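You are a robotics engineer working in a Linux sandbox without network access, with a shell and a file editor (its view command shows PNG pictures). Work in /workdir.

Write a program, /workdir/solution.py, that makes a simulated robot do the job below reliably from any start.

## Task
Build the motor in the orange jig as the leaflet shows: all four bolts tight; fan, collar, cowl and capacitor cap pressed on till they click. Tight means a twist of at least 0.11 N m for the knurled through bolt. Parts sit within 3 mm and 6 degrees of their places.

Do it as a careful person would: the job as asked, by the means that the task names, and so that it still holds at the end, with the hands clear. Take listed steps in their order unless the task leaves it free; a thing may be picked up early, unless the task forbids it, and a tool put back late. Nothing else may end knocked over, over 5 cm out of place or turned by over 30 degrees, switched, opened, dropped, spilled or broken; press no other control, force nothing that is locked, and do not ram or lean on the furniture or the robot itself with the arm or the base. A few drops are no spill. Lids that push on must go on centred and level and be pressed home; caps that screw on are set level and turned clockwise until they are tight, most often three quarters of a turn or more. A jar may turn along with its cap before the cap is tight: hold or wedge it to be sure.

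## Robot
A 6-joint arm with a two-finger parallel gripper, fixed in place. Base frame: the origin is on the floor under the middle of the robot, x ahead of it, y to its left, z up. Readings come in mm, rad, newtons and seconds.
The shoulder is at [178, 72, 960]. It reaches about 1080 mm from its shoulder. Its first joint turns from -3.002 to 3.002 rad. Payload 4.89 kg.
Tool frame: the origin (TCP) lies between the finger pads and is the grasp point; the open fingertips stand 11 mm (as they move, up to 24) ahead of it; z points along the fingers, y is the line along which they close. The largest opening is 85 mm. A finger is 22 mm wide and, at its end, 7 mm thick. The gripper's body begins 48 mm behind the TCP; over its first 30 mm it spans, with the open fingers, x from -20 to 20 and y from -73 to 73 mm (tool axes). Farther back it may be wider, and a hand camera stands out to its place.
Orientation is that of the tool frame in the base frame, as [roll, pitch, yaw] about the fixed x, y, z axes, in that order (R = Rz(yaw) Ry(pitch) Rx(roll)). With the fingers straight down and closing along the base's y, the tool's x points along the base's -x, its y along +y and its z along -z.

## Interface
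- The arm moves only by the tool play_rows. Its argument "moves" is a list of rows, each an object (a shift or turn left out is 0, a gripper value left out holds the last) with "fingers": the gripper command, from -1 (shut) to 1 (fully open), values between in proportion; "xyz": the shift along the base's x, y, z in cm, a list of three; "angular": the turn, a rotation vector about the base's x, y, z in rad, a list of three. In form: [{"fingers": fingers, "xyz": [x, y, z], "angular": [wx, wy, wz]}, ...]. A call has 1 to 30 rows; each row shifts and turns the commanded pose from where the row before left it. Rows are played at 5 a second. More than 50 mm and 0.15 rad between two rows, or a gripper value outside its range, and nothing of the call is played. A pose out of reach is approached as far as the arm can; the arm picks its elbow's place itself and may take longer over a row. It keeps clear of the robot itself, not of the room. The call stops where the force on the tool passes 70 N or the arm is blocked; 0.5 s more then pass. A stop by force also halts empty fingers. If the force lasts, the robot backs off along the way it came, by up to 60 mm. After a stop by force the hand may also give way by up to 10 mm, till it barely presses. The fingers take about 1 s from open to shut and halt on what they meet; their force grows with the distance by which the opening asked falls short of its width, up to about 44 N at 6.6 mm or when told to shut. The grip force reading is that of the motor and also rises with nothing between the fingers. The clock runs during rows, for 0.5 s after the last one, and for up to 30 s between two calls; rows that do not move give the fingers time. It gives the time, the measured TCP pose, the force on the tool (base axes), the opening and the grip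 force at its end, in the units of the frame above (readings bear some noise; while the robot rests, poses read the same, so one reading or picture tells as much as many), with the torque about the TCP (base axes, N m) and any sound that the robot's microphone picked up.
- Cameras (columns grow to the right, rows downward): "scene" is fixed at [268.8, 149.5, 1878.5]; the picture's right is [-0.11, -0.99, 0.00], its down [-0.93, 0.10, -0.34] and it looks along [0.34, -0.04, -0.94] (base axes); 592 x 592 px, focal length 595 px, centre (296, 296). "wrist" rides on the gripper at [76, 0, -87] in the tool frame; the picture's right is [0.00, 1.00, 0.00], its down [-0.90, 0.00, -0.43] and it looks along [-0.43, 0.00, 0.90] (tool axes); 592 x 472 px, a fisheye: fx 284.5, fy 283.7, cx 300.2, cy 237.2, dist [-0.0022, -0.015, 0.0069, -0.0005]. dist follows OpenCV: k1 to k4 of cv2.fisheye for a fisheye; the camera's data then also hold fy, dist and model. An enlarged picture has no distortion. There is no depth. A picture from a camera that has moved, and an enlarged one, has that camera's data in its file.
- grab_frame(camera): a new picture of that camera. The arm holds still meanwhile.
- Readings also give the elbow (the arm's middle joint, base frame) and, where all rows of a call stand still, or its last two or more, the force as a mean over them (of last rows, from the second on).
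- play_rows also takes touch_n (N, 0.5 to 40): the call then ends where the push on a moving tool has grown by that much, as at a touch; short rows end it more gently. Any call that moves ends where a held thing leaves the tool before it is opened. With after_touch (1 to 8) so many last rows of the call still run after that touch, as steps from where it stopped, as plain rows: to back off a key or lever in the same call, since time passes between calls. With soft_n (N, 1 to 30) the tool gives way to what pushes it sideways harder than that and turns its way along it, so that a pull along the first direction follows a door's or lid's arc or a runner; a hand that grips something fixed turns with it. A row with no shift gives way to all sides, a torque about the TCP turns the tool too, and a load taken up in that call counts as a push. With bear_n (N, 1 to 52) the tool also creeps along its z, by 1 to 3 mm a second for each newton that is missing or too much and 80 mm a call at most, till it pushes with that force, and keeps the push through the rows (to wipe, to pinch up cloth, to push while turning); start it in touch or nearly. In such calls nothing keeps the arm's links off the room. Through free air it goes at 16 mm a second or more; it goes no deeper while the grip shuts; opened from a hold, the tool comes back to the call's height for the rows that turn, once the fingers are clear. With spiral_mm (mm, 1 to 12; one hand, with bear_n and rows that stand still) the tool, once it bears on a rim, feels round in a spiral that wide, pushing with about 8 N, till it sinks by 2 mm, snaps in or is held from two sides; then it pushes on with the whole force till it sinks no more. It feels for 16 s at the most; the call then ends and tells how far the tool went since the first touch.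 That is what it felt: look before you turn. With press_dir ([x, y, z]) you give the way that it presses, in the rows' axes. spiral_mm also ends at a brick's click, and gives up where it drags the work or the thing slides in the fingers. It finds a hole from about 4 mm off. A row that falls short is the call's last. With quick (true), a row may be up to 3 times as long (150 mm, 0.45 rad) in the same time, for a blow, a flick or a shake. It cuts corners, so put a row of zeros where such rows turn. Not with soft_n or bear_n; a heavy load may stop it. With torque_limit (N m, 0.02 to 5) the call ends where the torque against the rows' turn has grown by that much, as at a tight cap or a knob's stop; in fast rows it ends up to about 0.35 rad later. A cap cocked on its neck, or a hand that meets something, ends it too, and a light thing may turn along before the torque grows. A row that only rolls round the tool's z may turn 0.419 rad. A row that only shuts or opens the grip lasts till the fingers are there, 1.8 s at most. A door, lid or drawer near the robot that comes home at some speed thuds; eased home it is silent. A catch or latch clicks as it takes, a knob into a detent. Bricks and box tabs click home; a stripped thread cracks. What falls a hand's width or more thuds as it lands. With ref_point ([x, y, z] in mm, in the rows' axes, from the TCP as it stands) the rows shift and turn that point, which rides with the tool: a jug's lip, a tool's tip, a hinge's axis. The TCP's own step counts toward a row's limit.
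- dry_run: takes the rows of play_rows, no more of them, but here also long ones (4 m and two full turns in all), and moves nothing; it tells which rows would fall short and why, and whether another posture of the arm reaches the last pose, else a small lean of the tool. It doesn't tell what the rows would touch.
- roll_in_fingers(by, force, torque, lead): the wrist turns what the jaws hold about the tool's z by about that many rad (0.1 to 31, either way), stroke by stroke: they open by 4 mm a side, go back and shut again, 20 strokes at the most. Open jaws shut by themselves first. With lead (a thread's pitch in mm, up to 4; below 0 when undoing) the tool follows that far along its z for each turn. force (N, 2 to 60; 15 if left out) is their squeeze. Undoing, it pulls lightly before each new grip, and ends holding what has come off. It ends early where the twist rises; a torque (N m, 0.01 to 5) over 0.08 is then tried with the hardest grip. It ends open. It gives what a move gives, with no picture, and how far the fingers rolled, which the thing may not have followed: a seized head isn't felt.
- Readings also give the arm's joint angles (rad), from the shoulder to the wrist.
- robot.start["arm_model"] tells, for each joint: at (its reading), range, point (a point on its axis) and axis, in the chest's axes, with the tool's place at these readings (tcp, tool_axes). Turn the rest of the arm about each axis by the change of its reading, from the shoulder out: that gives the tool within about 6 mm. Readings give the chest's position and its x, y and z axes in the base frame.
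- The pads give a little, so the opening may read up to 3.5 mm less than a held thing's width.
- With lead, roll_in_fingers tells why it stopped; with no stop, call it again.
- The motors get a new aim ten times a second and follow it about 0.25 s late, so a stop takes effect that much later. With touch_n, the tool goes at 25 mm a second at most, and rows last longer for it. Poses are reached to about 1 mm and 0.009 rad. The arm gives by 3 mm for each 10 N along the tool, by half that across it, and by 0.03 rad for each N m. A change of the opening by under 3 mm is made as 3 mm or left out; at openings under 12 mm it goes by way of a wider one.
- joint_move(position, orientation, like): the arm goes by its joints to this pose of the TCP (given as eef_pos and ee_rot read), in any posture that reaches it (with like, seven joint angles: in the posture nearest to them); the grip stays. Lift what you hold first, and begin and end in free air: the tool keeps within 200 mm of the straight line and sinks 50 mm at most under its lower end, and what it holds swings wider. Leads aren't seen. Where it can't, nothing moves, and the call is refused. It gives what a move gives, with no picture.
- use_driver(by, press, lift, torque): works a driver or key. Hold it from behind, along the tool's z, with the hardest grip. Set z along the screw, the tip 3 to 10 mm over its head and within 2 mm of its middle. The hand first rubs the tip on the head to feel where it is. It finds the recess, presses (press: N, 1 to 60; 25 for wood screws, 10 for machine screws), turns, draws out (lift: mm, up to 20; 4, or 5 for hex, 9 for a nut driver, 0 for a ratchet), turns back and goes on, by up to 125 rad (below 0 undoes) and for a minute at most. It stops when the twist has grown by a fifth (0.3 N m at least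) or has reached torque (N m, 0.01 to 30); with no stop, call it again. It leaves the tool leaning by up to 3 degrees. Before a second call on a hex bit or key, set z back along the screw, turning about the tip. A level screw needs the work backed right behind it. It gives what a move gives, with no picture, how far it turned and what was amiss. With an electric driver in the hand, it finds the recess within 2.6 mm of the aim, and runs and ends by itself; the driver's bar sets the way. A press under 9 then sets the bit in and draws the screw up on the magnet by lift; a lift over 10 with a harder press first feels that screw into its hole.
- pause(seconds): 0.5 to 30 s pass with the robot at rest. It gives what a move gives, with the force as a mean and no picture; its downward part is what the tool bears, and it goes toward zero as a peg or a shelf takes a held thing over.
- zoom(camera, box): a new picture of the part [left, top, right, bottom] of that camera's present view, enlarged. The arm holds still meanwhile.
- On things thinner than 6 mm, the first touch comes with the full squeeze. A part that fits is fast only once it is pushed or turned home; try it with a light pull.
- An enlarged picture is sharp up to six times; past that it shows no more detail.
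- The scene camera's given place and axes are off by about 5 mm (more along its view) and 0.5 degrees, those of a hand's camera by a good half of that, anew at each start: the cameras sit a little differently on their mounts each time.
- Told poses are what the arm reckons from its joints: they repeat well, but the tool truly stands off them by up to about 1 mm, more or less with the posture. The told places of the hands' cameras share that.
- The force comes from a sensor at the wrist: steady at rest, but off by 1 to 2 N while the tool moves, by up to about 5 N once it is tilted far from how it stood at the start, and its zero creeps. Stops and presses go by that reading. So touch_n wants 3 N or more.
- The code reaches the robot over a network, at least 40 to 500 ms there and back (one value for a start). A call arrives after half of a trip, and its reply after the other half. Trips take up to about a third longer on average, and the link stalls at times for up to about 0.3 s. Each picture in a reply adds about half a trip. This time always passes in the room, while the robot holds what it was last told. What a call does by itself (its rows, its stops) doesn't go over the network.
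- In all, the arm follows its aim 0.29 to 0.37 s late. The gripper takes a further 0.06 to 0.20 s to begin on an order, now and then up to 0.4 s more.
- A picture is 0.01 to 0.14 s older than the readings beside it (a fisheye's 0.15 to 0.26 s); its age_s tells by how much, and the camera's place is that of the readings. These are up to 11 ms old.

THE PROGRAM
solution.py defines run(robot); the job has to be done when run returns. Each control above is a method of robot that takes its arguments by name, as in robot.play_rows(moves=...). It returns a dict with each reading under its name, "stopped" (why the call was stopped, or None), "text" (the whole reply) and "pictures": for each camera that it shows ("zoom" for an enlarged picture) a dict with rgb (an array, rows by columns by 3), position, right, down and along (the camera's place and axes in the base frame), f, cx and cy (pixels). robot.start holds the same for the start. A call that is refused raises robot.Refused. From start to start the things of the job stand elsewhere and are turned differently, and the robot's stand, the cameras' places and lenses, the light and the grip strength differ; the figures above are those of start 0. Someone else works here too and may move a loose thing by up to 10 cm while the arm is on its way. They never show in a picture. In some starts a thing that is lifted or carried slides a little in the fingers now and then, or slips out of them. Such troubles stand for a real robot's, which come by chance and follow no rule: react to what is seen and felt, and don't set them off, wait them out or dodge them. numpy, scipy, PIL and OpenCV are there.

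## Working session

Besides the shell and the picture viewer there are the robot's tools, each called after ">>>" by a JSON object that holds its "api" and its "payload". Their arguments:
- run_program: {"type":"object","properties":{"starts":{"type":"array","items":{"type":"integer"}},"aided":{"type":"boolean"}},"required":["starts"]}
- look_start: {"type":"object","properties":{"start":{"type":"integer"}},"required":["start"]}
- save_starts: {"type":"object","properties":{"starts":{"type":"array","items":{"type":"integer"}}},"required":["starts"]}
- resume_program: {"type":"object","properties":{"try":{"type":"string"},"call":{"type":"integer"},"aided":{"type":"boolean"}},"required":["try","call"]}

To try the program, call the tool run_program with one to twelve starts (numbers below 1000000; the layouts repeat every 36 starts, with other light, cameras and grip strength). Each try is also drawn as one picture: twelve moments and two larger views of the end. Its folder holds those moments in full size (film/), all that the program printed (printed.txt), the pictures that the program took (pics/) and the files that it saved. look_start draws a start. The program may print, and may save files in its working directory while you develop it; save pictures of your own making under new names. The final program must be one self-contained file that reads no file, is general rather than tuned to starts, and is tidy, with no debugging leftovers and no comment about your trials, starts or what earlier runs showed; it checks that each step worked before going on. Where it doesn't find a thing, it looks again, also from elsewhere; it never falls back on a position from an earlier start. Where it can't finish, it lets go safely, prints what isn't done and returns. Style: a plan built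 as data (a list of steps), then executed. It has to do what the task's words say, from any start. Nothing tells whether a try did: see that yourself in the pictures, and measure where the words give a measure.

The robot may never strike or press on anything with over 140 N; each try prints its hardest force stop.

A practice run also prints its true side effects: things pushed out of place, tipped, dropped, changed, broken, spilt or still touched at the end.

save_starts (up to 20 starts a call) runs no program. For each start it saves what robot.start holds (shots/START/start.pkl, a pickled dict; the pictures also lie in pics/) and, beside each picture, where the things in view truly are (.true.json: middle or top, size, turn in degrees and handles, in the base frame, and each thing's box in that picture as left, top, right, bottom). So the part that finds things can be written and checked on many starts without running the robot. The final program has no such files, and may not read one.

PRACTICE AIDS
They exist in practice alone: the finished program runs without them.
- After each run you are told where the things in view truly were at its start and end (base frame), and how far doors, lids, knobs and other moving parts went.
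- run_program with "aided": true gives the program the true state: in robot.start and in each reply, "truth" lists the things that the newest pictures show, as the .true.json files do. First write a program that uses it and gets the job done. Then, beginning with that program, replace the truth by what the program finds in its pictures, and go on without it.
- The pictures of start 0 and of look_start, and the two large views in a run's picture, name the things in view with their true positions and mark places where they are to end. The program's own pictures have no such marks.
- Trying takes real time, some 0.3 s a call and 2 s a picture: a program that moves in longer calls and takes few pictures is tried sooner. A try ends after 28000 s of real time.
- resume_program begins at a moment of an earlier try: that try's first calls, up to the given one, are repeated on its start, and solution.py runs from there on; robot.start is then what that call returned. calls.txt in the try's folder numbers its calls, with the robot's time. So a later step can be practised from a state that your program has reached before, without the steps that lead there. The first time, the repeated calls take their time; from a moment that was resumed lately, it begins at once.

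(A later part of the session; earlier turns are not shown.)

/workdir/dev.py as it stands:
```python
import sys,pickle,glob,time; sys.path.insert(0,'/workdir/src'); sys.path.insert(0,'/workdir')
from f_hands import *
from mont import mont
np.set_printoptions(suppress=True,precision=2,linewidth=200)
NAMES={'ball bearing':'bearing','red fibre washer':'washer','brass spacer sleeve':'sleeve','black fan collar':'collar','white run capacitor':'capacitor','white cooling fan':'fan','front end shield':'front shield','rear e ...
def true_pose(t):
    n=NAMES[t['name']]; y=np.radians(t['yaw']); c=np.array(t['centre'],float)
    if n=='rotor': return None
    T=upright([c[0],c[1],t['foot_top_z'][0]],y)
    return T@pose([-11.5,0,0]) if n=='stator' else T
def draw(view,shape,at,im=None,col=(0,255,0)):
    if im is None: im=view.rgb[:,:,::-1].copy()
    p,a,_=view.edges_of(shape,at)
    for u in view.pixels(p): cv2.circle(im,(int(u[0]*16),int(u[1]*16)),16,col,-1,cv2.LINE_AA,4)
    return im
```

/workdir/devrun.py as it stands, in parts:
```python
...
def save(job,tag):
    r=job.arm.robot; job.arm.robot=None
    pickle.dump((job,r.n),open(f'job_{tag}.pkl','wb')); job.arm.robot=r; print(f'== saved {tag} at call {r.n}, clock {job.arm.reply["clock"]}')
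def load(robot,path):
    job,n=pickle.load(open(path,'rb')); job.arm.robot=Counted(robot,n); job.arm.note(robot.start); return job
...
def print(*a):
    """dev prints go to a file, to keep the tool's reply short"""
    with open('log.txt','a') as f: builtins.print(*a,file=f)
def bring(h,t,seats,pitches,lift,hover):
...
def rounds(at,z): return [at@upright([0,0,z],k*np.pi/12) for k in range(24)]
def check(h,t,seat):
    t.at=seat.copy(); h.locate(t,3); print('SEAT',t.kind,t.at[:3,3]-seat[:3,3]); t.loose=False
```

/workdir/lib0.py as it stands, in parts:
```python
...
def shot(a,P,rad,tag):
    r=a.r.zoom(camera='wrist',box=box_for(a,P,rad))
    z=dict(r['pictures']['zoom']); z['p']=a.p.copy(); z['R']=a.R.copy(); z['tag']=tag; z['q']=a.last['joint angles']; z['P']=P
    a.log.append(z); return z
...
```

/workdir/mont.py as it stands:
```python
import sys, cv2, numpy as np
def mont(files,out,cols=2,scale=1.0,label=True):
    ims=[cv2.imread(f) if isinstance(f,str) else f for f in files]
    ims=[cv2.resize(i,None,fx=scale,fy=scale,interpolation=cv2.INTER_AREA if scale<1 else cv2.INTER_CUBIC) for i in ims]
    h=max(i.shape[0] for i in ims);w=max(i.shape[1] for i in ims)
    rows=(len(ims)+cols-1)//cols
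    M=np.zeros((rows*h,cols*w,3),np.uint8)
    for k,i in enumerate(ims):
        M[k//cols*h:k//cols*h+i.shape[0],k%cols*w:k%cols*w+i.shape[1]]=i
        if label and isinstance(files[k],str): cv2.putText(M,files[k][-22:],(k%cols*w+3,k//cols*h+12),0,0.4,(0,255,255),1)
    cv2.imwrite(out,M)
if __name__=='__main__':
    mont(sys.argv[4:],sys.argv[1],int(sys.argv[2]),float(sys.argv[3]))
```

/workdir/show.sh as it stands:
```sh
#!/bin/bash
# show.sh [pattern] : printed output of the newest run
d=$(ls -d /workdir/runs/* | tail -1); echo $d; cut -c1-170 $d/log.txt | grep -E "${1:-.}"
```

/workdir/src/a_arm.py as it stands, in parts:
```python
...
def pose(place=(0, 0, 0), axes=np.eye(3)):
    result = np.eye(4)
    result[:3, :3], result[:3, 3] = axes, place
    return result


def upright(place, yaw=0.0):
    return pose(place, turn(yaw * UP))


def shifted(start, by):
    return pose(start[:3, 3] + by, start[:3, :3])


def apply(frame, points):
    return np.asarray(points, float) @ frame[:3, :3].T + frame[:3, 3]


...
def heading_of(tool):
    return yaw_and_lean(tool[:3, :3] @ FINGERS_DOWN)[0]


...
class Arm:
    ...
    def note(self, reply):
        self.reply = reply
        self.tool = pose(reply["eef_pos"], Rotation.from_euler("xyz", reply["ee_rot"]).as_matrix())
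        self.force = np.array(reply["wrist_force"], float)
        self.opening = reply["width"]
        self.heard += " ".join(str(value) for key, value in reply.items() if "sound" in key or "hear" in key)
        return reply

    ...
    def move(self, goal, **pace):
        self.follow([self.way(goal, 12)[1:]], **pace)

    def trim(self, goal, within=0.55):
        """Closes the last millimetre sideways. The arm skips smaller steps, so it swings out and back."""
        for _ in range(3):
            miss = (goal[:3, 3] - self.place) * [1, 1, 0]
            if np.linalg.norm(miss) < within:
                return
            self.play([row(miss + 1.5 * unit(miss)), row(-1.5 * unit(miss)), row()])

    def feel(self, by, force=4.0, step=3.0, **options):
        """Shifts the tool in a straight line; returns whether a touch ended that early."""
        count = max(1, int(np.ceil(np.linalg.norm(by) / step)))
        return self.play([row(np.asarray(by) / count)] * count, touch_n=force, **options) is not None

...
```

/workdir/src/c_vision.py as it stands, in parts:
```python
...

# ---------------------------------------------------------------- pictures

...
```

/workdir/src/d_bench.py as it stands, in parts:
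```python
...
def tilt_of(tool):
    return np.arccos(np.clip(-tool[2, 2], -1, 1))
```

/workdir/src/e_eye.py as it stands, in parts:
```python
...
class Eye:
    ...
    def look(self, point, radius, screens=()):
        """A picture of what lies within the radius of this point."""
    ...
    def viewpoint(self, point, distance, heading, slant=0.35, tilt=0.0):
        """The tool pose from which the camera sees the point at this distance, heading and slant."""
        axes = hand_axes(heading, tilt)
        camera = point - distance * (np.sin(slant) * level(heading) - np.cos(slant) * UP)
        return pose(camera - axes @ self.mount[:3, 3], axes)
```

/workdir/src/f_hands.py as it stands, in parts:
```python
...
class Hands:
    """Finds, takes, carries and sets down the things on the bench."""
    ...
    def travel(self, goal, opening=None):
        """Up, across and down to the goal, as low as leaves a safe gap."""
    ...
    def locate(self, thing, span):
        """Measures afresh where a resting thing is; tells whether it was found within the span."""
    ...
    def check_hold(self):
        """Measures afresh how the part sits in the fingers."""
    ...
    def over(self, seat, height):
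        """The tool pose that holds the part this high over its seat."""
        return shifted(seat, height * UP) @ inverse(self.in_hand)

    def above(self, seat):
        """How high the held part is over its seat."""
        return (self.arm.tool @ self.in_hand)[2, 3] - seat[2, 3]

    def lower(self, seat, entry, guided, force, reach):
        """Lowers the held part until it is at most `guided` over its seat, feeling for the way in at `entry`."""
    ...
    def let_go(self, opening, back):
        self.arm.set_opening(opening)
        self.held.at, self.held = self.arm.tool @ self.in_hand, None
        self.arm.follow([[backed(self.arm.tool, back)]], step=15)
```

```bash
cd /workdir && ./show.sh | cut -c1-150
```

```text
/workdir/runs/021_start0
   #64 play_rows {} [715.5 -93.5 895.9] F [-0.6, 0.5, 0.6] w 85.3 | 
   #65 locate rack: moved [-0.65  1.33  0.06] [-0.   -0.01  0.04] share 0.99 in tool [  5.43   2.05 155.55] z 0.1
rotor grasp (0.95, 40.6, np.float64(-1.71), np.float64(-0.26))
   #66 play_rows {} [ 851.3 -315.6  849.2] F [0.3, -0.6, 0.9] w 49.1 | 
   #67 locate rotor: moved [ 0.46  1.36 -0.  ] [-0.   0.  -0.4] share 0.65 in tool [ 51.87  24.11 145.54] z 20.4
   #68 play_rows {} [ 877.4 -297.3  812.3] F [0.1, -0.3, 0.9] w 49.1 | 
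   #69 locate rotor: moved [ 0.35  0.11 -0.  ] [-0.    0.    0.12] share 0.62 in tool [ 55.74   0.97 102.93] z 20.4
   #70 play_rows {'touch_n': 7} [ 881.9 -269.3  772. ] F [0.0, -0.9, 0.2] w 49.1 | 
   #71 play_rows {} [ 881.7 -269.5  772.1] F [-0.3, -1.1, 0.1] w 40.5 | 
   #72 play_rows {} [ 881.8 -268.6  796.6] F [-0.6, -1.3, -4.3] w 40.5 | 
   #73 hold-loose rotor: moved [ 1.73 -0.19 -1.13] [ 0.06  0.23 -0.4 ] share 0.47 in tool [55.51  2.19 54.81] z 43.8
   #73 hold rotor: moved [-0.08 -0.05 -0.07] [ 0.01  0.12 -0.2 ] share 0.48 in tool [56.02  0.37 53.89] z 44.8
   #74 play_rows {} [699.1 -88.3 895.2] F [-2.8, -0.7, -2.7] w 40.5 | 
   #75 hold-loose rotor: moved [ 1.11 -0.39 -0.  ] [ 0.1   0.12 -0.04] share 0.61 in tool [55.33  0.28 54.84] z 77.9
   #75 hold rotor: moved [ 1.11 -0.39 -0.  ] [ 0.1   0.12 -0.04] share 0.61 in tool [55.33  0.28 54.84] z 77.9
   #76 play_rows {} [697.2 -88.2 873.1] F [-3.6, -0.3, -2.5] w 40.5 | 
   #77 play_rows {'touch_n': 7} [697.8 -88.5 820.2] F [-0.4, 0.8, -2.1] w 40.5 | stopped in row 18: the force on the tool changed by as much 
above -0.9425284557431723
   #78 play_rows {} [697.  -88.4 820.4] F [-3.0, -0.1, 1.5] w 50.0 | 
   #79 play_rows {} [649.9 -75.3 854.9] F [-3.2, 0.2, 1.4] w 50.0 | 
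   #80 locate rotor: moved [-0.45 -0.1  -0.13] [ 0.   -0.01  0.  ] share 0.51 in tool [ 55.33   0.37 113.93] z 3.9
seat [-0.45 -0.1  -0.13]
== saved rack at call 80, clock 132.6
rotor grasp (0, 7.8, np.float64(-0.26), np.float64(0.0))
   #81 play_rows {} [709.5 -91.7 978.9] F [0.2, -0.7, 0.3] w 16.8 | 
   #82 locate rotor: moved [-0.36 -0.07 -0.23] [-0.   -0.02  0.  ] share 0.64 in tool [  1.01   0.19 234.9 ] z 3.7
   #83 play_rows {} [708.3 -91.5 934.3] F [-0.2, -0.7, 0.8] w 16.8 | 
   #84 locate rotor: moved [-0.18 -0.03 -0.23] [-0.02 -0.   -0.  ] share 0.61 in tool [ -0.12   0.17 190.53] z 3.5
   #85 play_rows {'touch_n': 7} [708.5 -91.4 901.2] F [-0.3, 0.4, 0.4] w 16.8 | 
   #86 play_rows {} [708.5 -91.4 901.3] F [-0.2, 0.2, 0.4] w 7.6 | 
   #87 play_rows {} [708.3 -91.2 960.5] F [0.2, -0.1, -4.7] w 7.6 | 
   #88 hold-loose rotor: moved [ 0.81  0.07 -2.33] [0.13 0.99 0.01] share 0.57 in tool [ -0.46   0.25 159.86] z 60.3
   #88 hold rotor: moved [ 0.21  0.19 -0.01] [0. 0. 0.] share 0.55 in tool [  0.14   0.21 157.54] z 62.7
   #89 play_rows {} [ 619.2   70.7 1025.9] F [-0.5, -0.8, -4.4] w 7.6 | 
   #90 hold-loose rotor: moved [-0.55 -0.08 -0.58] [-0.06  0.72  0.01] share 0.54 in tool [  0.69   0.12 158.11] z 127.5
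   #90 hold rotor: moved [ 0.14 -0.05  0.01] [-0.03  0.01  0.  ] share 0.60 in tool [ -0.     0.15 157.53] z 128.1
   #91 play_rows {} [619.6  69.1 964.5] F [-1.1, -0.8, -3.0] w 7.6 | 
   #92 play_rows {} [618.9  70.1 965. ] F [-0.6, -0.4, -3.7] w 7.6 | 
   #93 play_rows {'touch_n': 8} [619.2  70.5 905. ] F [0.1, -0.6, -2.5] w 7.6 | stopped in row 21: the force on the tool changed by as much 
above 0.20636361096921974
   #94 play_rows {} [619.2  70.5 905.1] F [-0.1, -0.7, 0.6] w 16.8 | 
   #95 play_rows {} [619.3  70.5 955.2] F [0.0, -0.1, 0.2] w 17.2 | 
   #96 locate rotor: moved [-0.16  0.04  0.21] [ 0.03  0.01 -0.  ] share 0.53 in tool [  0.27   0.6  207.72] z 7.2
SEAT rotor [-0.16  0.04  0.21]
== saved rotor at call 96, clock 158.7
sleeve grasp (0, 16, np.float64(-0.42), np.float64(0.0))
   #97 play_rows {} [ 782.3 -224.9  835.6] F [0.4, -0.7, 0.4] w 24.8 | 
   #98 locate sleeve: moved [ 0.02  0.33 -0.03] [ 0.01 -0.    0.  ] share 0.95 in tool [-0.34 -0.38 95.32] z -0.0
   #99 play_rows {} [ 781.7 -226.3  791.8] F [0.0, -0.7, 1.0] w 24.8 | 
   #100 locate sleeve: moved [ 0.27 -0.04  0.24] [ 0. -0. -0.] share 0.94 in tool [-0.55  0.59 51.27] z 0.2
   #101 play_rows {} [ 782.8 -225.6  792. ] F [-0.3, -1.1, 0.2] w 25.2 | 
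   #102 play_rows {'touch_n': 7} [ 782.7 -225.1  772.6] F [-0.4, -0.7, 1.2] w 24.8 | 
   #103 play_rows {} [ 782.8 -225.1  773. ] F [-0.2, -1.0, 1.8] w 16.0 | 
   #104 play_rows {} [ 782.8 -225.2  798.1] F [0.0, -0.4, -0.3] w 16.0 | 
   #105 hold-loose sleeve: moved [-0.15  1.04  0.01] [0.03 0.27 0.  ] share 0.95 in tool [ 0.72  0.   32.47] z 25.3
   #105 hold sleeve: moved [-0.15  1.04  0.01] [0.03 0.27 0.  ] share 0.95 in tool [ 0.72  0.   32.47] z 25.3
   #106 play_rows {} [620.3  69.5 961.4] F [0.1, -0.9, -0.2] w 16.0 | 
   #107 hold-loose sleeve: moved [-0.   -0.    0.02] [ 0.01 -0.03 -0.  ] share 0.97 in tool [ 0.72  0.   32.44] z 188.7
   #107 hold sleeve: moved [ 0. -0.  0.] [ 0.01 -0.01  0.  ] share 0.97 in tool [ 0.72  0.   32.46] z 188.6
   #108 play_rows {} [621.   70.5 942.7] F [-0.1, -0.3, 0.8] w 16.0 | 
   #109 play_rows {} [620.2  69.8 942.4] F [-0.1, -0.5, 0.1] w 16.0 | 
   #110 play_rows {'touch_n': 5} [620.2  69.7 867.8] F [0.0, 0.0, 0.8] w 16.0 | stopped in row 26: the force on the tool changed by as much 
above 0.07346134768988577
   #111 play_rows {} [620.2  69.7 867.8] F [0.0, -0.8, 0.4] w 24.8 | 
   #112 play_rows {} [620.1  68.7 948.7] F [0.5, 0.1, 0.2] w 24.8 | 
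   #113 locate sleeve: moved [-0.6  -0.27 -0.21] [ 0.    0.01 -0.  ] share 0.98 in tool [  0.78   0.21 113.65] z 94.7
SEAT sleeve [-0.6  -0.27 -0.21]
== saved sleeve at call 113, clock 187.2
bearing grasp (0, 30, np.float64(-0.03), np.float64(0.0))
   #114 play_rows {} [782.6 107.9 826.1] F [-0.6, -0.7, 0.1] w 38.8 | 
   #115 locate bearing: moved [-0.15  0.39  0.03] [ 0.  0. -0.] share 1.00 in tool [ 0.65 -0.14 85.77] z 0.0
   #116 play_rows {} [781.8 107.4 780.6] F [0.1, -0.2, 0.4] w 38.8 | 
   #117 locate bearing: moved [-0.03 -0.17 -0.26] [0.01 0.03 0.  ] share 0.98 in tool [-0.02 -0.32 40.53] z -0.2
   #118 play_rows {'touch_n': 7} [781.6 107.3 766. ] F [-0.3, 0.0, 0.9] w 38.8 | 
   #119 play_rows {} [781.6 107.4 766.1] F [-0.4, 0.0, 0.9] w 28.8 | 
   #120 play_rows {} [781.8 107.5 791.7] F [-0.5, -0.8, 0.2] w 28.8 | 
   #121 hold-loose bearing: moved [0.1  0.27 0.11] [ 0.11 -0.    0.  ] share 0.91 in tool [-0.31  0.01 25.92] z 25.5
   #121 hold bearing: moved [0.15 0.26 0.04] [ 0.04 -0.01  0.  ] share 0.92 in tool [-0.36  0.   25.99] z 25.4
   #122 play_rows {} [619.6  69.5 954.8] F [0.5, -0.9, 0.4] w 28.8 | 
   #123 hold-loose bearing: moved [-0.16  0.05  0.27] [ 0.08  0.09 -0.  ] share 0.98 in tool [-0.2   0.05 25.72] z 188.8
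   #123 hold bearing: moved [-0.01  0.04  0.09] [ 0.03 -0.02  0.  ] share 0.98 in tool [-0.35  0.04 25.9 ] z 188.6
   #124 play_rows {} [619.9  70.5 936.7] F [-0.4, -0.8, 0.0] w 28.8 | 
   #125 play_rows {'touch_n': 5} [619.7  70.4 880.1] F [-1.3, -0.8, 4.2] w 28.8 | 
above -0.06792172215807568
   #126 play_rows {} [619.6  70.4 878.4] F [0.5, -0.1, 1.2] w 39.2 | 
   #127 play_rows {} [619.2  70.5 940.2] F [-0.6, -0.7, -1.1] w 39.2 | 
   #128 locate bearing: moved [-0.38  0.05 -0.44] [ 0.    0.01 -0.  ] share 0.98 in tool [-0.52 -0.15 86.37] z 113.5
SEAT bearing [-0.38  0.05 -0.44]
== saved bearing at call 128, clock 210.1
washer grasp (0, 24, np.float64(0.0), np.float64(0.0))
   #129 play_rows {} [ 521.6 -300.4  833.5] F [-0.1, -0.3, 0.8] w 33.2 | 
   #130 locate washer: moved [ 0.37  0.62 -0.01] [ 0.01 -0.01  0.  ] share 0.78 in tool [ 0.47  0.58 79.21] z 14.0
   #131 play_rows {} [ 521.4 -299.5  788. ] F [-0.7, 0.0, 0.5] w 33.2 | 
   #132 locate washer: moved [ 0.04 -0.45 -0.05] [-0.01 -0.03 -0.  ] share 0.69 in tool [ 0.07 -0.21 33.76] z 13.9
   #133 play_rows {'touch_n': 7} [ 521.7 -299.4  775.9] F [-0.5, -0.5, 0.3] w 33.2 | 
   #134 play_rows {} [ 521.7 -299.4  776. ] F [-0.3, 0.0, 0.5] w 23.2 | 
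   #135 play_rows {} [ 521.4 -299.2  801.1] F [-0.9, 0.1, 0.1] w 23.2 | 
   #136 hold-loose washer: moved [-0.1   0.44 -0.01] [ 0.15 -0.16  0.  ] share 0.56 in tool [ 0.44  0.09 21.77] z 39.0
   #136 hold washer: moved [-0.13  0.43  0.04] [ 0.05 -0.02 -0.01] share 0.56 in tool [ 0.47  0.08 21.72] z 39.1
   #137 play_rows {} [620.3  69.9 951.1] F [-0.7, -1.3, 0.9] w 23.2 | 
   #138 hold-loose washer: moved [ 0.08 -0.01 -0.14] [ 0.04 -0.4   0.01] share 0.52 in tool [ 0.39  0.08 21.86] z 188.9
   #138 hold washer: moved [-0.02 -0.    0.04] [ 0.05 -0.01 -0.  ] share 0.58 in tool [ 0.49  0.08 21.69] z 189.1
   #139 play_rows {} [620.3  70.  931.7] F [-0.6, -0.5, 0.5] w 23.2 | 
   #140 play_rows {'touch_n': 5} [620.8  70.  887. ] F [-1.1, -0.8, 0.9] w 23.2 | stopped in row 17: the force on the tool changed by as much 
above 2.047595629800412
   #141 play_rows {} [620.8  70.  887. ] F [-1.0, -0.8, 0.5] w 33.2 | 
   #142 play_rows {} [620.5  70.9 939.8] F [-0.8, -1.2, -0.1] w 33.2 | 
   #143 locate washer: moved [-0.35  0.08 -0.28] [-0.    0.01 -0.  ] share 0.83 in tool [ 0.94  0.   76.82] z 122.7
SEAT washer [-0.35  0.08 -0.28]
== saved washer at call 143, clock 234.2
```

```bash
cd /workdir
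cat > solution.py <<'E'
import sys; sys.path.insert(0,'/workdir')
from devrun import *
def run(robot):
    h=load(robot,'/workdir/runs/021_start0/job_washer.pkl'); a=h.arm; e=h.eye; b=h.bench; a.robot.verbose=True
    J=b.one('stator').at@upright([0,0,-42])
    t=b.one('rear shield')
    g,seat=bring(h,t,[J@upright([0,0,110+60],k*QUARTER) for k in range(4)],[0,.25],25,15); seat=shifted(seat,-60*UP)
    h.lower(seat,56,2,8,1.2); print('above',h.above(seat))
    h.let_go(g.opening,60); check(h,t,seat)
    save(h,'rear')
    R=t.at
    t=[x for x in b.things if x.kind=='bolt'][0]
    END_GRIPS['bolt']=(14.8,85)
    hole=apply(R,[33,33,8]); out=np.arctan2(*(hole-R[:3,3])[1::-1])
    seats=[upright([hole[0],hole[1],b.table+37.7+85],k*np.pi/12) for k in range(24)]
    g,seat=bring(h,t,seats,[0],45,15); seat=shifted(seat,-85*UP)
    print('heading',heading_of(a.tool),'out',out)
    h.lower(seat,81,15,5,1.2); print('above',h.above(seat))
    h.check_hold()
    save(h,'boltin')
E
```

```text
(no output)
```

>>> {"api": "resume_program", "payload": {"try": "021_start0", "call": 143}}

```text
start 0: the program ran to its end; ended at 280 s after 28 calls; force stops 0; side effects: mo bolt is still touched; picture: runs/022_start0/film.png
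truly, at the start (base frame, mm): front end shield middle [555.0, 239.0, 749.0], turned -123.0 degrees; ball bearing middle [782.0, 107.0, 744.0], turned 163.0 degrees; teal motor stator middle [742.0, 222.0, 777.0], turned 80.0 degrees; motor rotor middle [881.0, -272.0, 760.0], turned -8.0 degrees; brass spacer sleeve middle [782.0, -226.0, 749.0], turned -174.0 degrees; ball bearing middle [599.0, -10.0, 744.0], turned 15.0 degrees; red fibre washer middle [521.0, -300.0, 755.0], turned -75.0 degrees; rear end shield middle [556.0, 500.0, 750.0], turned -27.0 degrees; white run capacitor middle [635.0, -345.0, 767.0], turned -75.0 degrees; knurled through bolt middle [710.0, -146.0, 790.0], turned -90.0 degrees; knurled through bolt middle [710.0, -178.0, 790.0], turned -90.0 degrees; knurled through bolt middle [710.0, -210.0, 790.0], turned -90.0 degrees; knurled through bolt middle [710.0, -242.0, 790.0], turned -90.0 degrees; white cooling fan middle [556.0, -172.0, 751.0], turned 92.0 degrees; black fan collar middle [702.0, -5.0, 744.0], turned 35.0 degrees; teal fan cowl middle [712.0, 501.0, 769.0], turned -25.0 degrees
truly, at the end (base frame, mm): front end shield middle [620.0, 70.0, 783.0], turned 180.0 degrees; ball bearing middle [782.0, 107.0, 744.0], turned 163.0 degrees; teal motor stator middle [620.0, 59.0, 819.0], turned -90.0 degrees; motor rotor middle [796.0, -102.0, 771.0], turned 80.0 degrees; brass spacer sleeve middle [782.0, -226.0, 749.0], turned -174.0 degrees; red fibre washer middle [521.0, -300.0, 755.0], turned -75.0 degrees; rear end shield middle [620.0, 70.0, 860.0], turned -90.0 degrees; white run capacitor middle [635.0, -345.0, 767.0], turned -75.0 degrees; knurled through bolt middle [653.0, 37.0, 828.0], turned -45.0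 degrees; knurled through bolt middle [710.0, -178.0, 790.0], turned -90.0 degrees; knurled through bolt middle [710.0, -210.0, 790.0], turned -90.0 degrees; knurled through bolt middle [710.0, -242.0, 790.0], turned -90.0 degrees; white cooling fan middle [556.0, -172.0, 751.0], turned 92.0 degrees; black fan collar middle [702.0, -5.0, 744.0], turned 35.0 degrees; teal fan cowl middle [712.0, 501.0, 769.0], turned -25.0 degrees; black capacitor cap middle [630.0, -60.0, 747.0], turned -5.0 degrees
```

```bash
cd /workdir && ./show.sh | grep -v loose | cut -c1-150
```

```text
/workdir/runs/022_start0
rear shield grasp (0, 40, np.float64(0.84), np.float64(-0.26))
   #144 play_rows {} [555.7 498.9 835.6] F [-0.2, 0.2, 0.9] w 48.9 | 
   #145 locate rear shield: moved [-0.58  0.25  0.05] [-0.   -0.   -0.33] share 0.93 in tool [-0.82  0.77 95.24] z 0.1
   #146 play_rows {} [555.5 500.7 790.9] F [0.1, -0.4, 0.6] w 48.9 | 
   #147 locate rear shield: moved [-0.1  -0.   -0.17] [ 0.02 -0.02 -0.01] share 0.94 in tool [ 0.56 -0.31 50.71] z -0.1
   #148 play_rows {'touch_n': 7} [555.5 501.  772.8] F [-0.6, -0.2, 0.8] w 48.9 | 
   #149 play_rows {} [555.4 500.9 773. ] F [-0.5, -1.0, 0.9] w 38.4 | 
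   #150 play_rows {} [555.2 500.9 797. ] F [-0.2, -0.6, -1.3] w 38.4 | 
   #151 hold rear shield: moved [-0.27  0.49  0.12] [ 0.02  0.01 -0.02] share 0.93 in tool [ 0.42  0.06 32.69] z 24.0
   #152 play_rows {} [620.1  70.8 957.9] F [-0.8, -0.4, -1.6] w 38.4 | 
   #153 hold rear shield: moved [-0.06 -0.02  0.06] [-0.02 -0.   -0.02] share 0.94 in tool [ 0.48  0.02 32.63] z 185.0
   #154 play_rows {} [619.8  70.8 943. ] F [-0.1, -0.5, -0.4] w 38.4 | 
   #155 play_rows {'touch_n': 8} [620.4  70.1 882.7] F [-0.8, 0.0, 0.4] w 38.4 | stopped in row 21: the force on the tool changed by as much 
above 0.10782570475794273
   #156 play_rows {} [620.4  70.1 882.7] F [-0.2, 0.2, 0.4] w 49.1 | 
   #157 play_rows {} [619.9  70.2 942.6] F [-0.7, -0.7, -0.1] w 49.1 | 
   #158 locate rear shield: moved [ 0.35 -0.18  0.16] [ 0.03 -0.02 -0.27] share 0.90 in tool [-0.05 -0.29 92.47] z 109.8
SEAT rear shield [ 0.35 -0.18  0.16]
== saved rear at call 158, clock 257.6
bolt grasp (0, 14.8, np.float64(-1.05), np.float64(-0.26))
   #159 play_rows {} [ 710.4 -146.1  914. ] F [-0.2, -0.9, 0.2] w 24.4 | 
   #160 locate bolt: moved [-0.29  0.53 -0.09] [-0.01  0.02  0.  ] share 0.87 in tool [  0.55  -0.02 169.79] z 3.9
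   #161 play_rows {} [ 709.6 -146.   869.6] F [-0.1, -0.2, 0.4] w 24.4 | 
   #162 locate bolt: moved [ 0.18 -0.21 -0.07] [ 0.    0.01 -0.  ] share 0.70 in tool [ -0.11   0.61 125.45] z 3.8
   #163 play_rows {'touch_n': 7} [ 709.6 -145.9  853.9] F [-0.6, -0.4, 1.3] w 24.4 | 
   #164 play_rows {} [ 709.5 -145.9  854. ] F [-0.8, -0.8, 1.4] w 14.8 | 
   #165 play_rows {} [ 709.7 -146.   898.5] F [-0.8, -1.2, -0.4] w 14.8 | 
   #166 hold bolt: moved [-0.13  0.12 -0.03] [ 0.13 -0.22  0.01] share 0.81 in tool [ -0.06   0.57 109.88] z 48.3
   #167 play_rows {} [653.2  37.7 988.3] F [-0.7, -0.6, 0.6] w 14.8 | 
   #168 hold bolt: moved [ 0.06  0.   -0.  ] [ 0.04 -0.01 -0.  ] share 0.90 in tool [ -0.12   0.59 109.89] z 138.1
heading -0.2595926535897931 out -0.7917603800160681
   #169 play_rows {} [652.7  37.5 972.9] F [-0.5, -0.1, 0.4] w 14.8 | 
   #170 play_rows {'touch_n': 5} [652.6  37.1 891. ] F [-0.3, -0.4, 1.1] w 14.8 | stopped in row 29: the force on the tool changed by as much 
above 3.106191910146208
   #171 hold bolt: moved [-0.01 -0.04 -0.01] [-0.01  0.01  0.  ] share 0.90 in tool [ -0.12   0.55 109.9 ] z 40.8
== saved boltin at call 171, clock 279.6
```

```bash
cd /workdir
cat > solution.py <<'E'
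import sys; sys.path.insert(0,'/workdir')
from devrun import *
def run(robot):
    h=load(robot,'/workdir/runs/021_start0/job_washer.pkl'); a=h.arm; e=h.eye; b=h.bench
    J=b.one('stator').at@upright([0,0,-42])
    t=b.one('rear shield')
    g,seat=bring(h,t,[J@upright([0,0,110+60],k*QUARTER) for k in range(4)],[0,.25],25,15); seat=shifted(seat,-60*UP)
    h.lower(seat,56,2,8,1.2); print('above',h.above(seat))
    h.let_go(g.opening,60); check(h,t,seat)
    R=t.at
    t=[x for x in b.things if x.kind=='bolt'][0]
    END_GRIPS['bolt']=(14.8,85)
    hole=apply(R,[33,33,8]); out=np.arctan2(*(hole-R[:3,3])[1::-1])
    seats=[upright([hole[0],hole[1],b.table+37.7+85],k*np.pi/12) for k in range(24)]
    g,seat=bring(h,t,seats,[0],45,15); seat=shifted(seat,-85*UP)
    h.lower(seat,81,15,5,1.2); print('above',h.above(seat))
    a.robot.verbose=True
    print('START heading',heading_of(a.tool),'out',out,a.reply['joint angles'])
    for by in (3,31,31):
        r=a.note(a.robot.roll_in_fingers(by=by,force=15,torque=0.16,lead=0.8))
        print({k:v for k,v in r.items() if k not in ('pictures','text','truth')} if by==3 else '')
        print('TEXT',r['text'].replace('\n',' | ')[:700]); print('heading',heading_of(a.tool),'above',h.above(seat))
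        v=e.look(apply(seat,[0,0,87]),25); cv2.imwrite(f'o_roll{a.robot.n}.jpg',v.rgb[:,:,::-1])
E
```

```text
(no output)
```

>>> {"api": "resume_program", "payload": {"try": "021_start0", "call": 143}}

```text
start 0: the program ran to its end; ended at 395 s after 35 calls; force stops 0; side effects: none; picture: runs/023_start0/film.png
truly, at the start (base frame, mm): front end shield middle [555.0, 239.0, 749.0], turned -123.0 degrees; ball bearing middle [782.0, 107.0, 744.0], turned 163.0 degrees; teal motor stator middle [742.0, 222.0, 777.0], turned 80.0 degrees; motor rotor middle [881.0, -272.0, 760.0], turned -8.0 degrees; brass spacer sleeve middle [782.0, -226.0, 749.0], turned -174.0 degrees; ball bearing middle [599.0, -10.0, 744.0], turned 15.0 degrees; red fibre washer middle [521.0, -300.0, 755.0], turned -75.0 degrees; rear end shield middle [556.0, 500.0, 750.0], turned -27.0 degrees; white run capacitor middle [635.0, -345.0, 767.0], turned -75.0 degrees; knurled through bolt middle [710.0, -146.0, 790.0], turned -90.0 degrees; knurled through bolt middle [710.0, -178.0, 790.0], turned -90.0 degrees; knurled through bolt middle [710.0, -210.0, 790.0], turned -90.0 degrees; knurled through bolt middle [710.0, -242.0, 790.0], turned -90.0 degrees; white cooling fan middle [556.0, -172.0, 751.0], turned 92.0 degrees; black fan collar middle [702.0, -5.0, 744.0], turned 35.0 degrees; teal fan cowl middle [712.0, 501.0, 769.0], turned -25.0 degrees
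truly, at the end (base frame, mm): front end shield middle [620.0, 70.0, 783.0], turned 180.0 degrees; ball bearing middle [782.0, 107.0, 744.0], turned 163.0 degrees; teal motor stator middle [620.0, 59.0, 819.0], turned -90.0 degrees; motor rotor middle [796.0, -102.0, 771.0], turned 80.0 degrees; brass spacer sleeve middle [782.0, -226.0, 749.0], turned -174.0 degrees; ball bearing middle [620.0, 70.0, 791.0], turned 105.0 degrees; red fibre washer middle [521.0, -300.0, 755.0], turned -75.0 degrees; rear end shield middle [620.0, 70.0, 860.0], turned -91.0 degrees; white run capacitor middle [635.0, -345.0, 767.0], turned -75.0 degrees; knurled through bolt middle [653.0, 37.0, 824.0], turned -55.0 degrees; knurled through bolt middle [710.0, -178.0, 790.0], turned -90.0 degrees; knurled through bolt middle [710.0, -210.0, 790.0], turned -90.0 degrees; knurled through bolt middle [710.0, -242.0, 790.0], turned -90.0 degrees; white cooling fan middle [556.0, -172.0, 751.0], turned 92.0 degrees; teal fan cowl middle [712.0, 501.0, 769.0], turned -25.0 degrees; black capacitor cap middle [630.0, -60.0, 747.0], turned -5.0 degrees
```

```bash
cd /workdir && d=$(ls -d runs/* | tail -1); sed -n '/START/,$p' $d/log.txt
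```

```text
START heading -0.26358946827769314 out -0.7851299070507419 [-0.164, 0.379, 0.0, 1.798, 2.171, 1.573, 0.099]
   #173 roll_in_fingers {'by': 3, 'force': 15, 'torque': 0.16, 'lead': 0.8} [652.6  37.4 889.6] F [-0.1, -0.5, 0.4] w 22.4 | 
{'stopped': None, 'clock': 298.1, 'eef_pos': [652.6, 37.4, 889.6], 'ee_rot': [-3.138, -0.009, 1.967], 'wrist_force': [-0.1, -0.5, 0.4], 'mean force': [-0.12, -0.62, 0.3], 'wrist_torque': [0.07, 0.0, -0.01], 'width': 22.4, 'grasp_force': 0.0, 'joint angles': [-0.166, 0.379, 0.0, 1.796, 2.168, 1.566, 1.009], 'elbow': [216.0, -19.0, 1354.8], 'chest position': [0.1, 0.0, 960.1], 'chest axes': [[1.0, 0.0, 0.0], [0.0, 1.0, 0.0], [0.0, 0.0, 1.0]], 'fingers rolled': 3.002, 'strokes': 3}
TEXT clock: 298.1 | eef_pos: [652.6, 37.4, 889.6] | ee_rot: [-3.138, -0.009, 1.967] | wrist_force: [-0.1, -0.5, 0.4] | mean force: [-0.12, -0.62, 0.3] | wrist_torque: [0.07, 0.0, -0.01] | width: 22.4 | grasp_force: 0.0 | joint angles: [-0.166, 0.379, 0.0, 1.796, 2.168, 1.566, 1.009] | elbow: [216.0, -19.0, 1354.8] | chest position: [0.1, 0.0, 960.1] | chest axes: [[1.0, 0.0, 0.0], [0.0, 1.0, 0.0], [0.0, 0.0, 1.0]] | fingers rolled: 3.002 | strokes: 3
heading -1.1745764865221224 above 1.8917191542035425
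   #175 roll_in_fingers {'by': 31, 'force': 15, 'torque': 0.16, 'lead': 0.8} [653.   37.5 888.2] F [-0.6, -0.9, -1.0] w 22.4 | 

TEXT clock: 360.4 | eef_pos: [653.0, 37.5, 888.2] | ee_rot: [-3.131, -0.011, 0.391] | wrist_force: [-0.6, -0.9, -1.0] | mean force: [-0.64, -1.0, -0.92] | wrist_torque: [0.13, -0.07, -0.01] | width: 22.4 | grasp_force: 0.0 | joint angles: [-0.171, 0.377, 0.0, 1.806, 2.187, 1.555, 2.581] | elbow: [215.0, -20.1, 1355.1] | chest position: [0.1, 0.0, 960.1] | chest axes: [[1.0, 0.0, 0.0], [0.0, 1.0, 0.0], [0.0, 0.0, 1.0]] | fingers rolled: 17.279 | strokes: 7
heading -2.750534392862848 above 0.4989612182765768
   #177 roll_in_fingers {'by': 31, 'force': 15, 'torque': 0.16, 'lead': 0.8} [652.5  37.2 888. ] F [-0.5, 0.0, 0.5] w 22.4 | the twist at the wrist rose to the torque asked for

TEXT clock: 395.2 | eef_pos: [652.5, 37.2, 888.0] | ee_rot: [3.135, -0.016, 2.456] | wrist_force: [-0.5, 0.0, 0.5] | mean force: [-0.61, 0.13, 0.45] | wrist_torque: [-0.02, -0.06, 0.0] | width: 22.4 | grasp_force: 0.1 | joint angles: [-0.171, 0.38, 0.0, 1.796, 2.168, 1.557, 0.515] | elbow: [216.9, -20.0, 1355.1] | chest position: [0.1, 0.0, 960.1] | chest axes: [[1.0, 0.0, 0.0], [0.0, 1.0, 0.0], [0.0, 0.0, 1.0]] | fingers rolled: 4.887 | strokes: 4 | stopped: the twist at the wrist rose to the torque asked for
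heading -0.685645396134704 above 0.2879723536217398
```

```bash
cd /workdir
cat > solution.py <<'E'
import sys; sys.path.insert(0,'/workdir')
from devrun import *
def odd(r): return {k:v for k,v in r.items() if k not in ('pictures','text','truth','clock','eef_pos','ee_rot','wrist_torque','grasp_force','joint angles','elbow','chest position','chest axes')}
def run(robot):
    h=load(robot,'/workdir/runs/017_start0/job_stator.pkl'); a=h.arm; e=h.eye; b=h.bench
    SIDE_GRIPS['rotor']=SIDE_GRIPS['rotor'][:1]; END_GRIPS['bolt']=(14.8,87)
    t=b.one('rotor'); rack=b.one('rack'); h.travel(e.viewpoint(apply(rack.at,[0,0,52]),200,0)); h.locate(rack,4)
    t.at[2,3]=b.table+20.4
    g,seat=bring(h,t,rounds(rack.at,8),[.785,.6,.95],25,70); seat=shifted(seat,-4*UP)
    h.lower(seat,48,28,7,3); print('above',h.above(seat))
    h.let_go(g.opening,60); t.at=seat.copy(); h.locate(t,3); print('seat',t.at[:3,3]-seat[:3,3])
    J=b.one('stator').at@upright([0,0,-42])
    g,seat=bring(h,t,rounds(J,8),[0],60,120)
    seat=shifted(seat,-UP)
    h.lower(seat,56,30,8,2); print('above',h.above(seat))
    h.let_go(g.opening,50); check(h,t,seat)
    for kind,z in (('sleeve',95),('bearing',114),('washer',123)):
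        t=[x for x in b.things if x.kind==kind and x.loose][0]
        up=166-z
        g,seat=bring(h,t,rounds(J,z+up+8),[0,.25],25,15); seat=shifted(seat,-(up+8)*UP)
        h.lower(seat,up,up-15,5,1.5); print('above',h.above(seat))
        h.let_go(g.opening,up+10); check(h,t,seat)
    t=b.one('rear shield')
    g,seat=bring(h,t,[J@upright([0,0,110+60],k*QUARTER) for k in range(4)],[0,.25],25,15); seat=shifted(seat,-60*UP)
    h.lower(seat,56,2,8,1.2); print('above',h.above(seat))
    h.let_go(g.opening,60); check(h,t,seat)
    R=t.at; print('START')
    for t,hole in zip([x for x in b.things if x.kind=='bolt'],BOLT_HOLES):
        hole=apply(R,[*hole,8])
        seats=[upright([hole[0],hole[1],b.table+37.7+85],k*np.pi/12) for k in range(24)]
        g,seat=bring(h,t,seats,[0],45,15); seat=shifted(seat,-85*UP)
        h.lower(seat,81,5,5,1.2); print('above',h.above(seat))
        for k in range(4):
            r=a.note(a.robot.roll_in_fingers(by=31,force=15,torque=0.18,lead=0.8)); print('ROLL',odd(r),r['clock'],h.above(seat),np.degrees(tilt_of(a.tool)))
            if r['stopped']: break
        h.let_go(22,40); check(h,t,seat)
    save(h,'bolts')
    for kind,z,top in (('fan',133,166),('collar',155,166),('cowl',113,166),('capacitor',46,78),('cap',93,104)):
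        t=b.one(kind); up=top-z
        at=J if kind in('fan','collar','cowl') else J@pose([63,0,0])
        if kind=='cap': at=upright([*b.one('capacitor').at[:2,3],b.table])
        seats=[at@upright([0,0,z+3],k*QUARTER) for k in range(4)] if kind=='cowl' else rounds(at,z+3)
        g,seat=bring(h,t,seats,[0,.25,.5],25,up+15); seat=shifted(seat,-3*UP)
        a.robot.verbose=True
        a.move(h.over(seat,up+4),step=12); a.trim(h.over(seat,up+4))
        a.feel(-(up+14)*UP,5,3); print('TOUCH',kind,z+h.above(seat),odd(a.reply))
        if kind!='capacitor':
            for k in range(3):
                a.feel(-8*UP,14,1); print('PRESS',z+h.above(seat),odd(a.reply))
                if any('click' in str(v) for v in a.reply.values() if isinstance(v,(str,list))): break
        h.check_hold()
        h.let_go(g.opening,60); h.locate(t,3); print('SEAT',kind,t.at[:3,3]-seat[:3,3]); a.robot.verbose=False
        save(h,kind)
E
```

```text
(no output)
```

>>> {"api": "resume_program", "payload": {"try": "017_start0", "call": 63}}

```text
start 0: the program crashed; ended at 243 s after 87 calls; force stops 0; side effects: none; picture: runs/024_start0/film.png
truly, at the start (base frame, mm): front end shield middle [555.0, 239.0, 749.0], turned -123.0 degrees; ball bearing middle [782.0, 107.0, 744.0], turned 163.0 degrees; teal motor stator middle [742.0, 222.0, 777.0], turned 80.0 degrees; motor rotor middle [881.0, -272.0, 760.0], turned -8.0 degrees; brass spacer sleeve middle [782.0, -226.0, 749.0], turned -174.0 degrees; ball bearing middle [599.0, -10.0, 744.0], turned 15.0 degrees; red fibre washer middle [521.0, -300.0, 755.0], turned -75.0 degrees; rear end shield middle [556.0, 500.0, 750.0], turned -27.0 degrees; white run capacitor middle [635.0, -345.0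, 767.0], turned -75.0 degrees; knurled through bolt middle [710.0, -146.0, 790.0], turned -90.0 degrees; knurled through bolt middle [710.0, -178.0, 790.0], turned -90.0 degrees; knurled through bolt middle [710.0, -210.0, 790.0], turned -90.0 degrees; knurled through bolt middle [710.0, -242.0, 790.0], turned -90.0 degrees; white cooling fan middle [556.0, -172.0, 751.0], turned 92.0 degrees; black fan collar middle [702.0, -5.0, 744.0], turned 35.0 degrees; teal fan cowl middle [712.0, 501.0, 769.0], turned -25.0 degrees
truly, at the end (base frame, mm): front end shield middle [620.0, 70.0, 783.0], turned 180.0 degrees; ball bearing middle [620.0, 71.0, 858.0], turned 165.0 degrees; teal motor stator middle [620.0, 59.0, 819.0], turned -90.0 degrees; motor rotor middle [620.0, 70.0, 826.0], turned 100.0 degrees; red fibre washer middle [607.0, -35.0, 741.0], turned -74.0 degrees; rear end shield middle [556.0, 500.0, 750.0], turned -27.0 degrees; white run capacitor middle [635.0, -345.0, 767.0], turned -75.0 degrees; knurled through bolt middle [710.0, -146.0, 790.0], turned -90.0 degrees; knurled through bolt middle [710.0, -178.0, 790.0], turned -90.0 degrees; knurled through bolt middle [710.0, -210.0, 790.0], turned -90.0 degrees; knurled through bolt middle [710.0, -242.0, 790.0], turned -90.0 degrees; white cooling fan middle [556.0, -172.0, 751.0], turned 92.0 degrees; black fan collar middle [702.0, -5.0, 744.0], turned 35.0 degrees; teal fan cowl middle [712.0, 501.0, 769.0], turned -25.0 degrees; black capacitor cap middle [630.0, -60.0, 747.0], turned -5.0 degrees; washer rest middle [521.0, -300.0, 747.0], turned -75.0 degrees
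Traceback (most recent call last):
  File "solution.py", line 20, in run
    g,seat=bring(h,t,rounds(J,z+up+8),[0,.25],25,15); seat=shifted(seat,-(up+8)*UP)
           ~~~~~^^^^^^^^^^^^^^^^^^^^^^^^^^^^^^^^^^^^
  File "/workdir/devrun.py", line 45, in bring
    raise Trouble('gave up')
a_arm.Trouble: gave up
```

```bash
cd /workdir; d=$(ls -d runs/* | tail -1); grep -E "TROUBLE|SEAT|above" $d/log.txt | head -20 | tr '\n' ';'; sed -n '/START/,$p' $d/log.txt | grep -vE "loose|locate|hold" | cut -c1-230
```

```text
above -0.812036043464218;above 0.43231670878481054;SEAT rotor [0.23 0.21 0.24];above 0.39800143725892667;SEAT sleeve [ 0.43 -0.23 -0.19];above 0.19121392613749322;SEAT bearing [ 0.23  0.23 -0.05];TROUBLE the arm was stopped on its way: stopped in row 15: the held thing left the tool; the commanded pose is now the measured one;TROUBLE the washer has moved;TROUBLE the washer has moved;TROUBLE the washer has moved;
```

```bash
cd /workdir
python3 - <<'E'
s=open('/workdir/solution.py').read()
s=s.replace("""        g,seat=bring(h,t,rounds(J,z+up+8),[0,.25],25,15); seat=shifted(seat,-(up+8)*UP)
""","""        try: g,seat=bring(h,t,rounds(J,z+up+8),[0,.25],25,15); seat=shifted(seat,-(up+8)*UP)
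        except Trouble: continue
""").replace("""        g,seat=bring(h,t,seats,[0],45,15); seat=shifted(seat,-85*UP)
""","""        try: g,seat=bring(h,t,seats,[0],45,15); seat=shifted(seat,-85*UP)
        except Trouble: continue
""").replace("BOLT_HOLES):","BOLT_HOLES[:2]):").replace("""        g,seat=bring(h,t,seats,[0,.25,.5],25,up+15); seat=shifted(seat,-3*UP)
""","""        try: g,seat=bring(h,t,seats,[0,.25,.5],25,up+15); seat=shifted(seat,-3*UP)
        except Trouble: continue
""")
open('/workdir/solution.py','w').write(s)
E
```

```text
(no output)
```

>>> {"api": "resume_program", "payload": {"try": "017_start0", "call": 63}}

```text
start 0: the program crashed; ended at 360 s after 141 calls; force stops 0; side effects: mo rear is still touched; picture: runs/025_start0/film.png
truly, at the start (base frame, mm): front end shield middle [555.0, 239.0, 749.0], turned -123.0 degrees; ball bearing middle [782.0, 107.0, 744.0], turned 163.0 degrees; teal motor stator middle [742.0, 222.0, 777.0], turned 80.0 degrees; motor rotor middle [881.0, -272.0, 760.0], turned -8.0 degrees; brass spacer sleeve middle [782.0, -226.0, 749.0], turned -174.0 degrees; ball bearing middle [599.0, -10.0, 744.0], turned 15.0 degrees; red fibre washer middle [521.0, -300.0, 755.0], turned -75.0 degrees; rear end shield middle [556.0, 500.0, 750.0], turned -27.0 degrees; white run capacitor middle [635.0, -345.0, 767.0], turned -75.0 degrees; knurled through bolt middle [710.0, -146.0, 790.0], turned -90.0 degrees; knurled through bolt middle [710.0, -178.0, 790.0], turned -90.0 degrees; knurled through bolt middle [710.0, -210.0, 790.0], turned -90.0 degrees; knurled through bolt middle [710.0, -242.0, 790.0], turned -90.0 degrees; white cooling fan middle [556.0, -172.0, 751.0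], turned 92.0 degrees; black fan collar middle [702.0, -5.0, 744.0], turned 35.0 degrees; teal fan cowl middle [712.0, 501.0, 769.0], turned -25.0 degrees
truly, at the end (base frame, mm): front end shield middle [620.0, 70.0, 783.0], turned 180.0 degrees; teal motor stator middle [620.0, 59.0, 819.0], turned -90.0 degrees; motor rotor middle [620.0, 70.0, 826.0], turned 103.0 degrees; rear end shield middle [619.0, 73.0, 918.0], turned -90.0 degrees; white run capacitor middle [635.0, -345.0, 767.0], turned -75.0 degrees; knurled through bolt middle [710.0, -146.0, 790.0], turned -90.0 degrees; knurled through bolt middle [710.0, -178.0, 790.0], turned -90.0 degrees; knurled through bolt middle [710.0, -210.0, 790.0], turned -90.0 degrees; knurled through bolt middle [710.0, -242.0, 790.0], turned -90.0 degrees; white cooling fan middle [556.0, -172.0, 751.0], turned 92.0 degrees; teal fan cowl middle [712.0, 501.0, 769.0], turned -25.0 degrees; black capacitor cap middle [630.0, -60.0, 747.0], turned -5.0 degrees; motor leaflet middle [939.0, 165.0, 873.0], turned -96.0 degrees; washer rest middle [521.0, -300.0, 747.0], turned -75.0 degrees
Traceback (most recent call last):
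  File "solution.py", line 26, in run
    h.lower(seat,56,2,8,1.2); print('above',h.above(seat))
    ~~~~~~~^^^^^^^^^^^^^^^^^
  File "/workdir/src/f_hands.py", line 174, in lower
    raise Trouble(f"the {self.held.kind} does not go in")
a_arm.Trouble: the rear shield does not go in
```

```bash
cd /workdir; d=$(ls -d runs/* | tail -1); grep -E "TROUBLE" $d/log.txt | head -20 | cut -c1-100| tr '\n' ';'; sed -n '/START/,$p' $d/log.txt | grep -vE "loose|locate|hold" | cut -c1-230
```

```text
TROUBLE the arm was stopped on its way: stopped in row 5: the held thing left the tool; the commande;
```

```bash
cd /workdir && d=$(ls -d runs/* | tail -1); tail -22 $d/log.txt | cut -c1-160; python3 mont.py /tmp/m.png 3 0.7 $(ls $d/o_*.jpg | grep -v loose | tail -6)
```

```text
   #132 hold-loose bearing: moved [-0.05 -0.03  0.01] [-0.17  0.19 -0.  ] share 0.98 in tool [-0.06 -0.   26.71] z 188.7
   #132 hold bearing: moved [ 0.02 -0.01 -0.04] [-0.05  0.02 -0.01] share 0.98 in tool [-0.13  0.01 26.76] z 188.6
above 0.07799229341208047
   #137 locate bearing: moved [ 0.33 -0.09 -0.11] [ 0.01  0.01 -0.  ] share 0.99 in tool [-0.87  0.33 87.35] z 113.5
SEAT bearing [ 0.33 -0.09 -0.11]
washer grasp (0, 24, np.float64(0.0), np.float64(-0.0))
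   #139 locate washer: moved [0.07 0.27 0.01] [ 0.01 -0.01  0.  ] share 0.78 in tool [ 0.43 -0.05 78.99] z 14.0
   #141 locate washer: moved [-0.   -0.04  0.15] [ 0.   -0.03 -0.  ] share 0.68 in tool [-0.16 -0.02 33.53] z 14.2
   #145 hold-loose washer: moved [-0.31 -0.07 -1.72] [-0.   -0.72  0.  ] share 0.52 in tool [ 0.01  0.12 23.16] z 37.5
   #145 hold washer: moved [-0.23 -0.08 -0.03] [0. 0. 0.] share 0.60 in tool [-0.07  0.09 21.46] z 39.2
   #147 hold-loose washer: moved [ 0.07 -0.03 -0.16] [-0.02  0.09 -0.  ] share 0.56 in tool [-0.15  0.06 21.62] z 189.0
   #147 hold washer: moved [ 0.02 -0.03 -0.08] [0.01 0.02 0.02] share 0.52 in tool [-0.09  0.06 21.54] z 189.1
above 2.794325535146527
   #153 locate washer: moved [ 0.25 -0.11  0.4 ] [-0.01 -0.02  0.  ] share 0.85 in tool [-0.46  0.28 76.24] z 123.1
SEAT washer [ 0.25 -0.11  0.4 ]
rear shield grasp (0, 40, np.float64(0.84), np.float64(-0.26))
   #155 locate rear shield: moved [-0.53  0.33  0.23] [ 0.    0.01 -0.27] share 0.94 in tool [ 0.55  0.51 95.17] z 0.2
   #157 locate rear shield: moved [ 0.   -0.05 -0.25] [0.02 0.01 0.01] share 0.94 in tool [-0.16 -0.27 50.91] z -0.0
   #161 hold-loose rear shield: moved [-0.44  0.07 -0.08] [ 0.02 -0.02  0.02] share 0.91 in tool [-0.08  0.04 32.79] z 24.6
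   #161 hold rear shield: moved [-0.45  0.05 -0.03] [ 0.   -0.    0.02] share 0.92 in tool [-0.06  0.03 32.74] z 24.7
   #163 hold-loose rear shield: moved [-3.51  0.96  0.54] [ 0.23  0.85 -0.25] share 0.42 in tool [ 3.58  0.05 32.22] z 185.4
   #163 hold rear shield: moved [-0.93 -0.56 -0.08] [-0.04  0.   -0.01] share 0.41 in tool [ 0.69 -0.75 32.83] z 184.8
```

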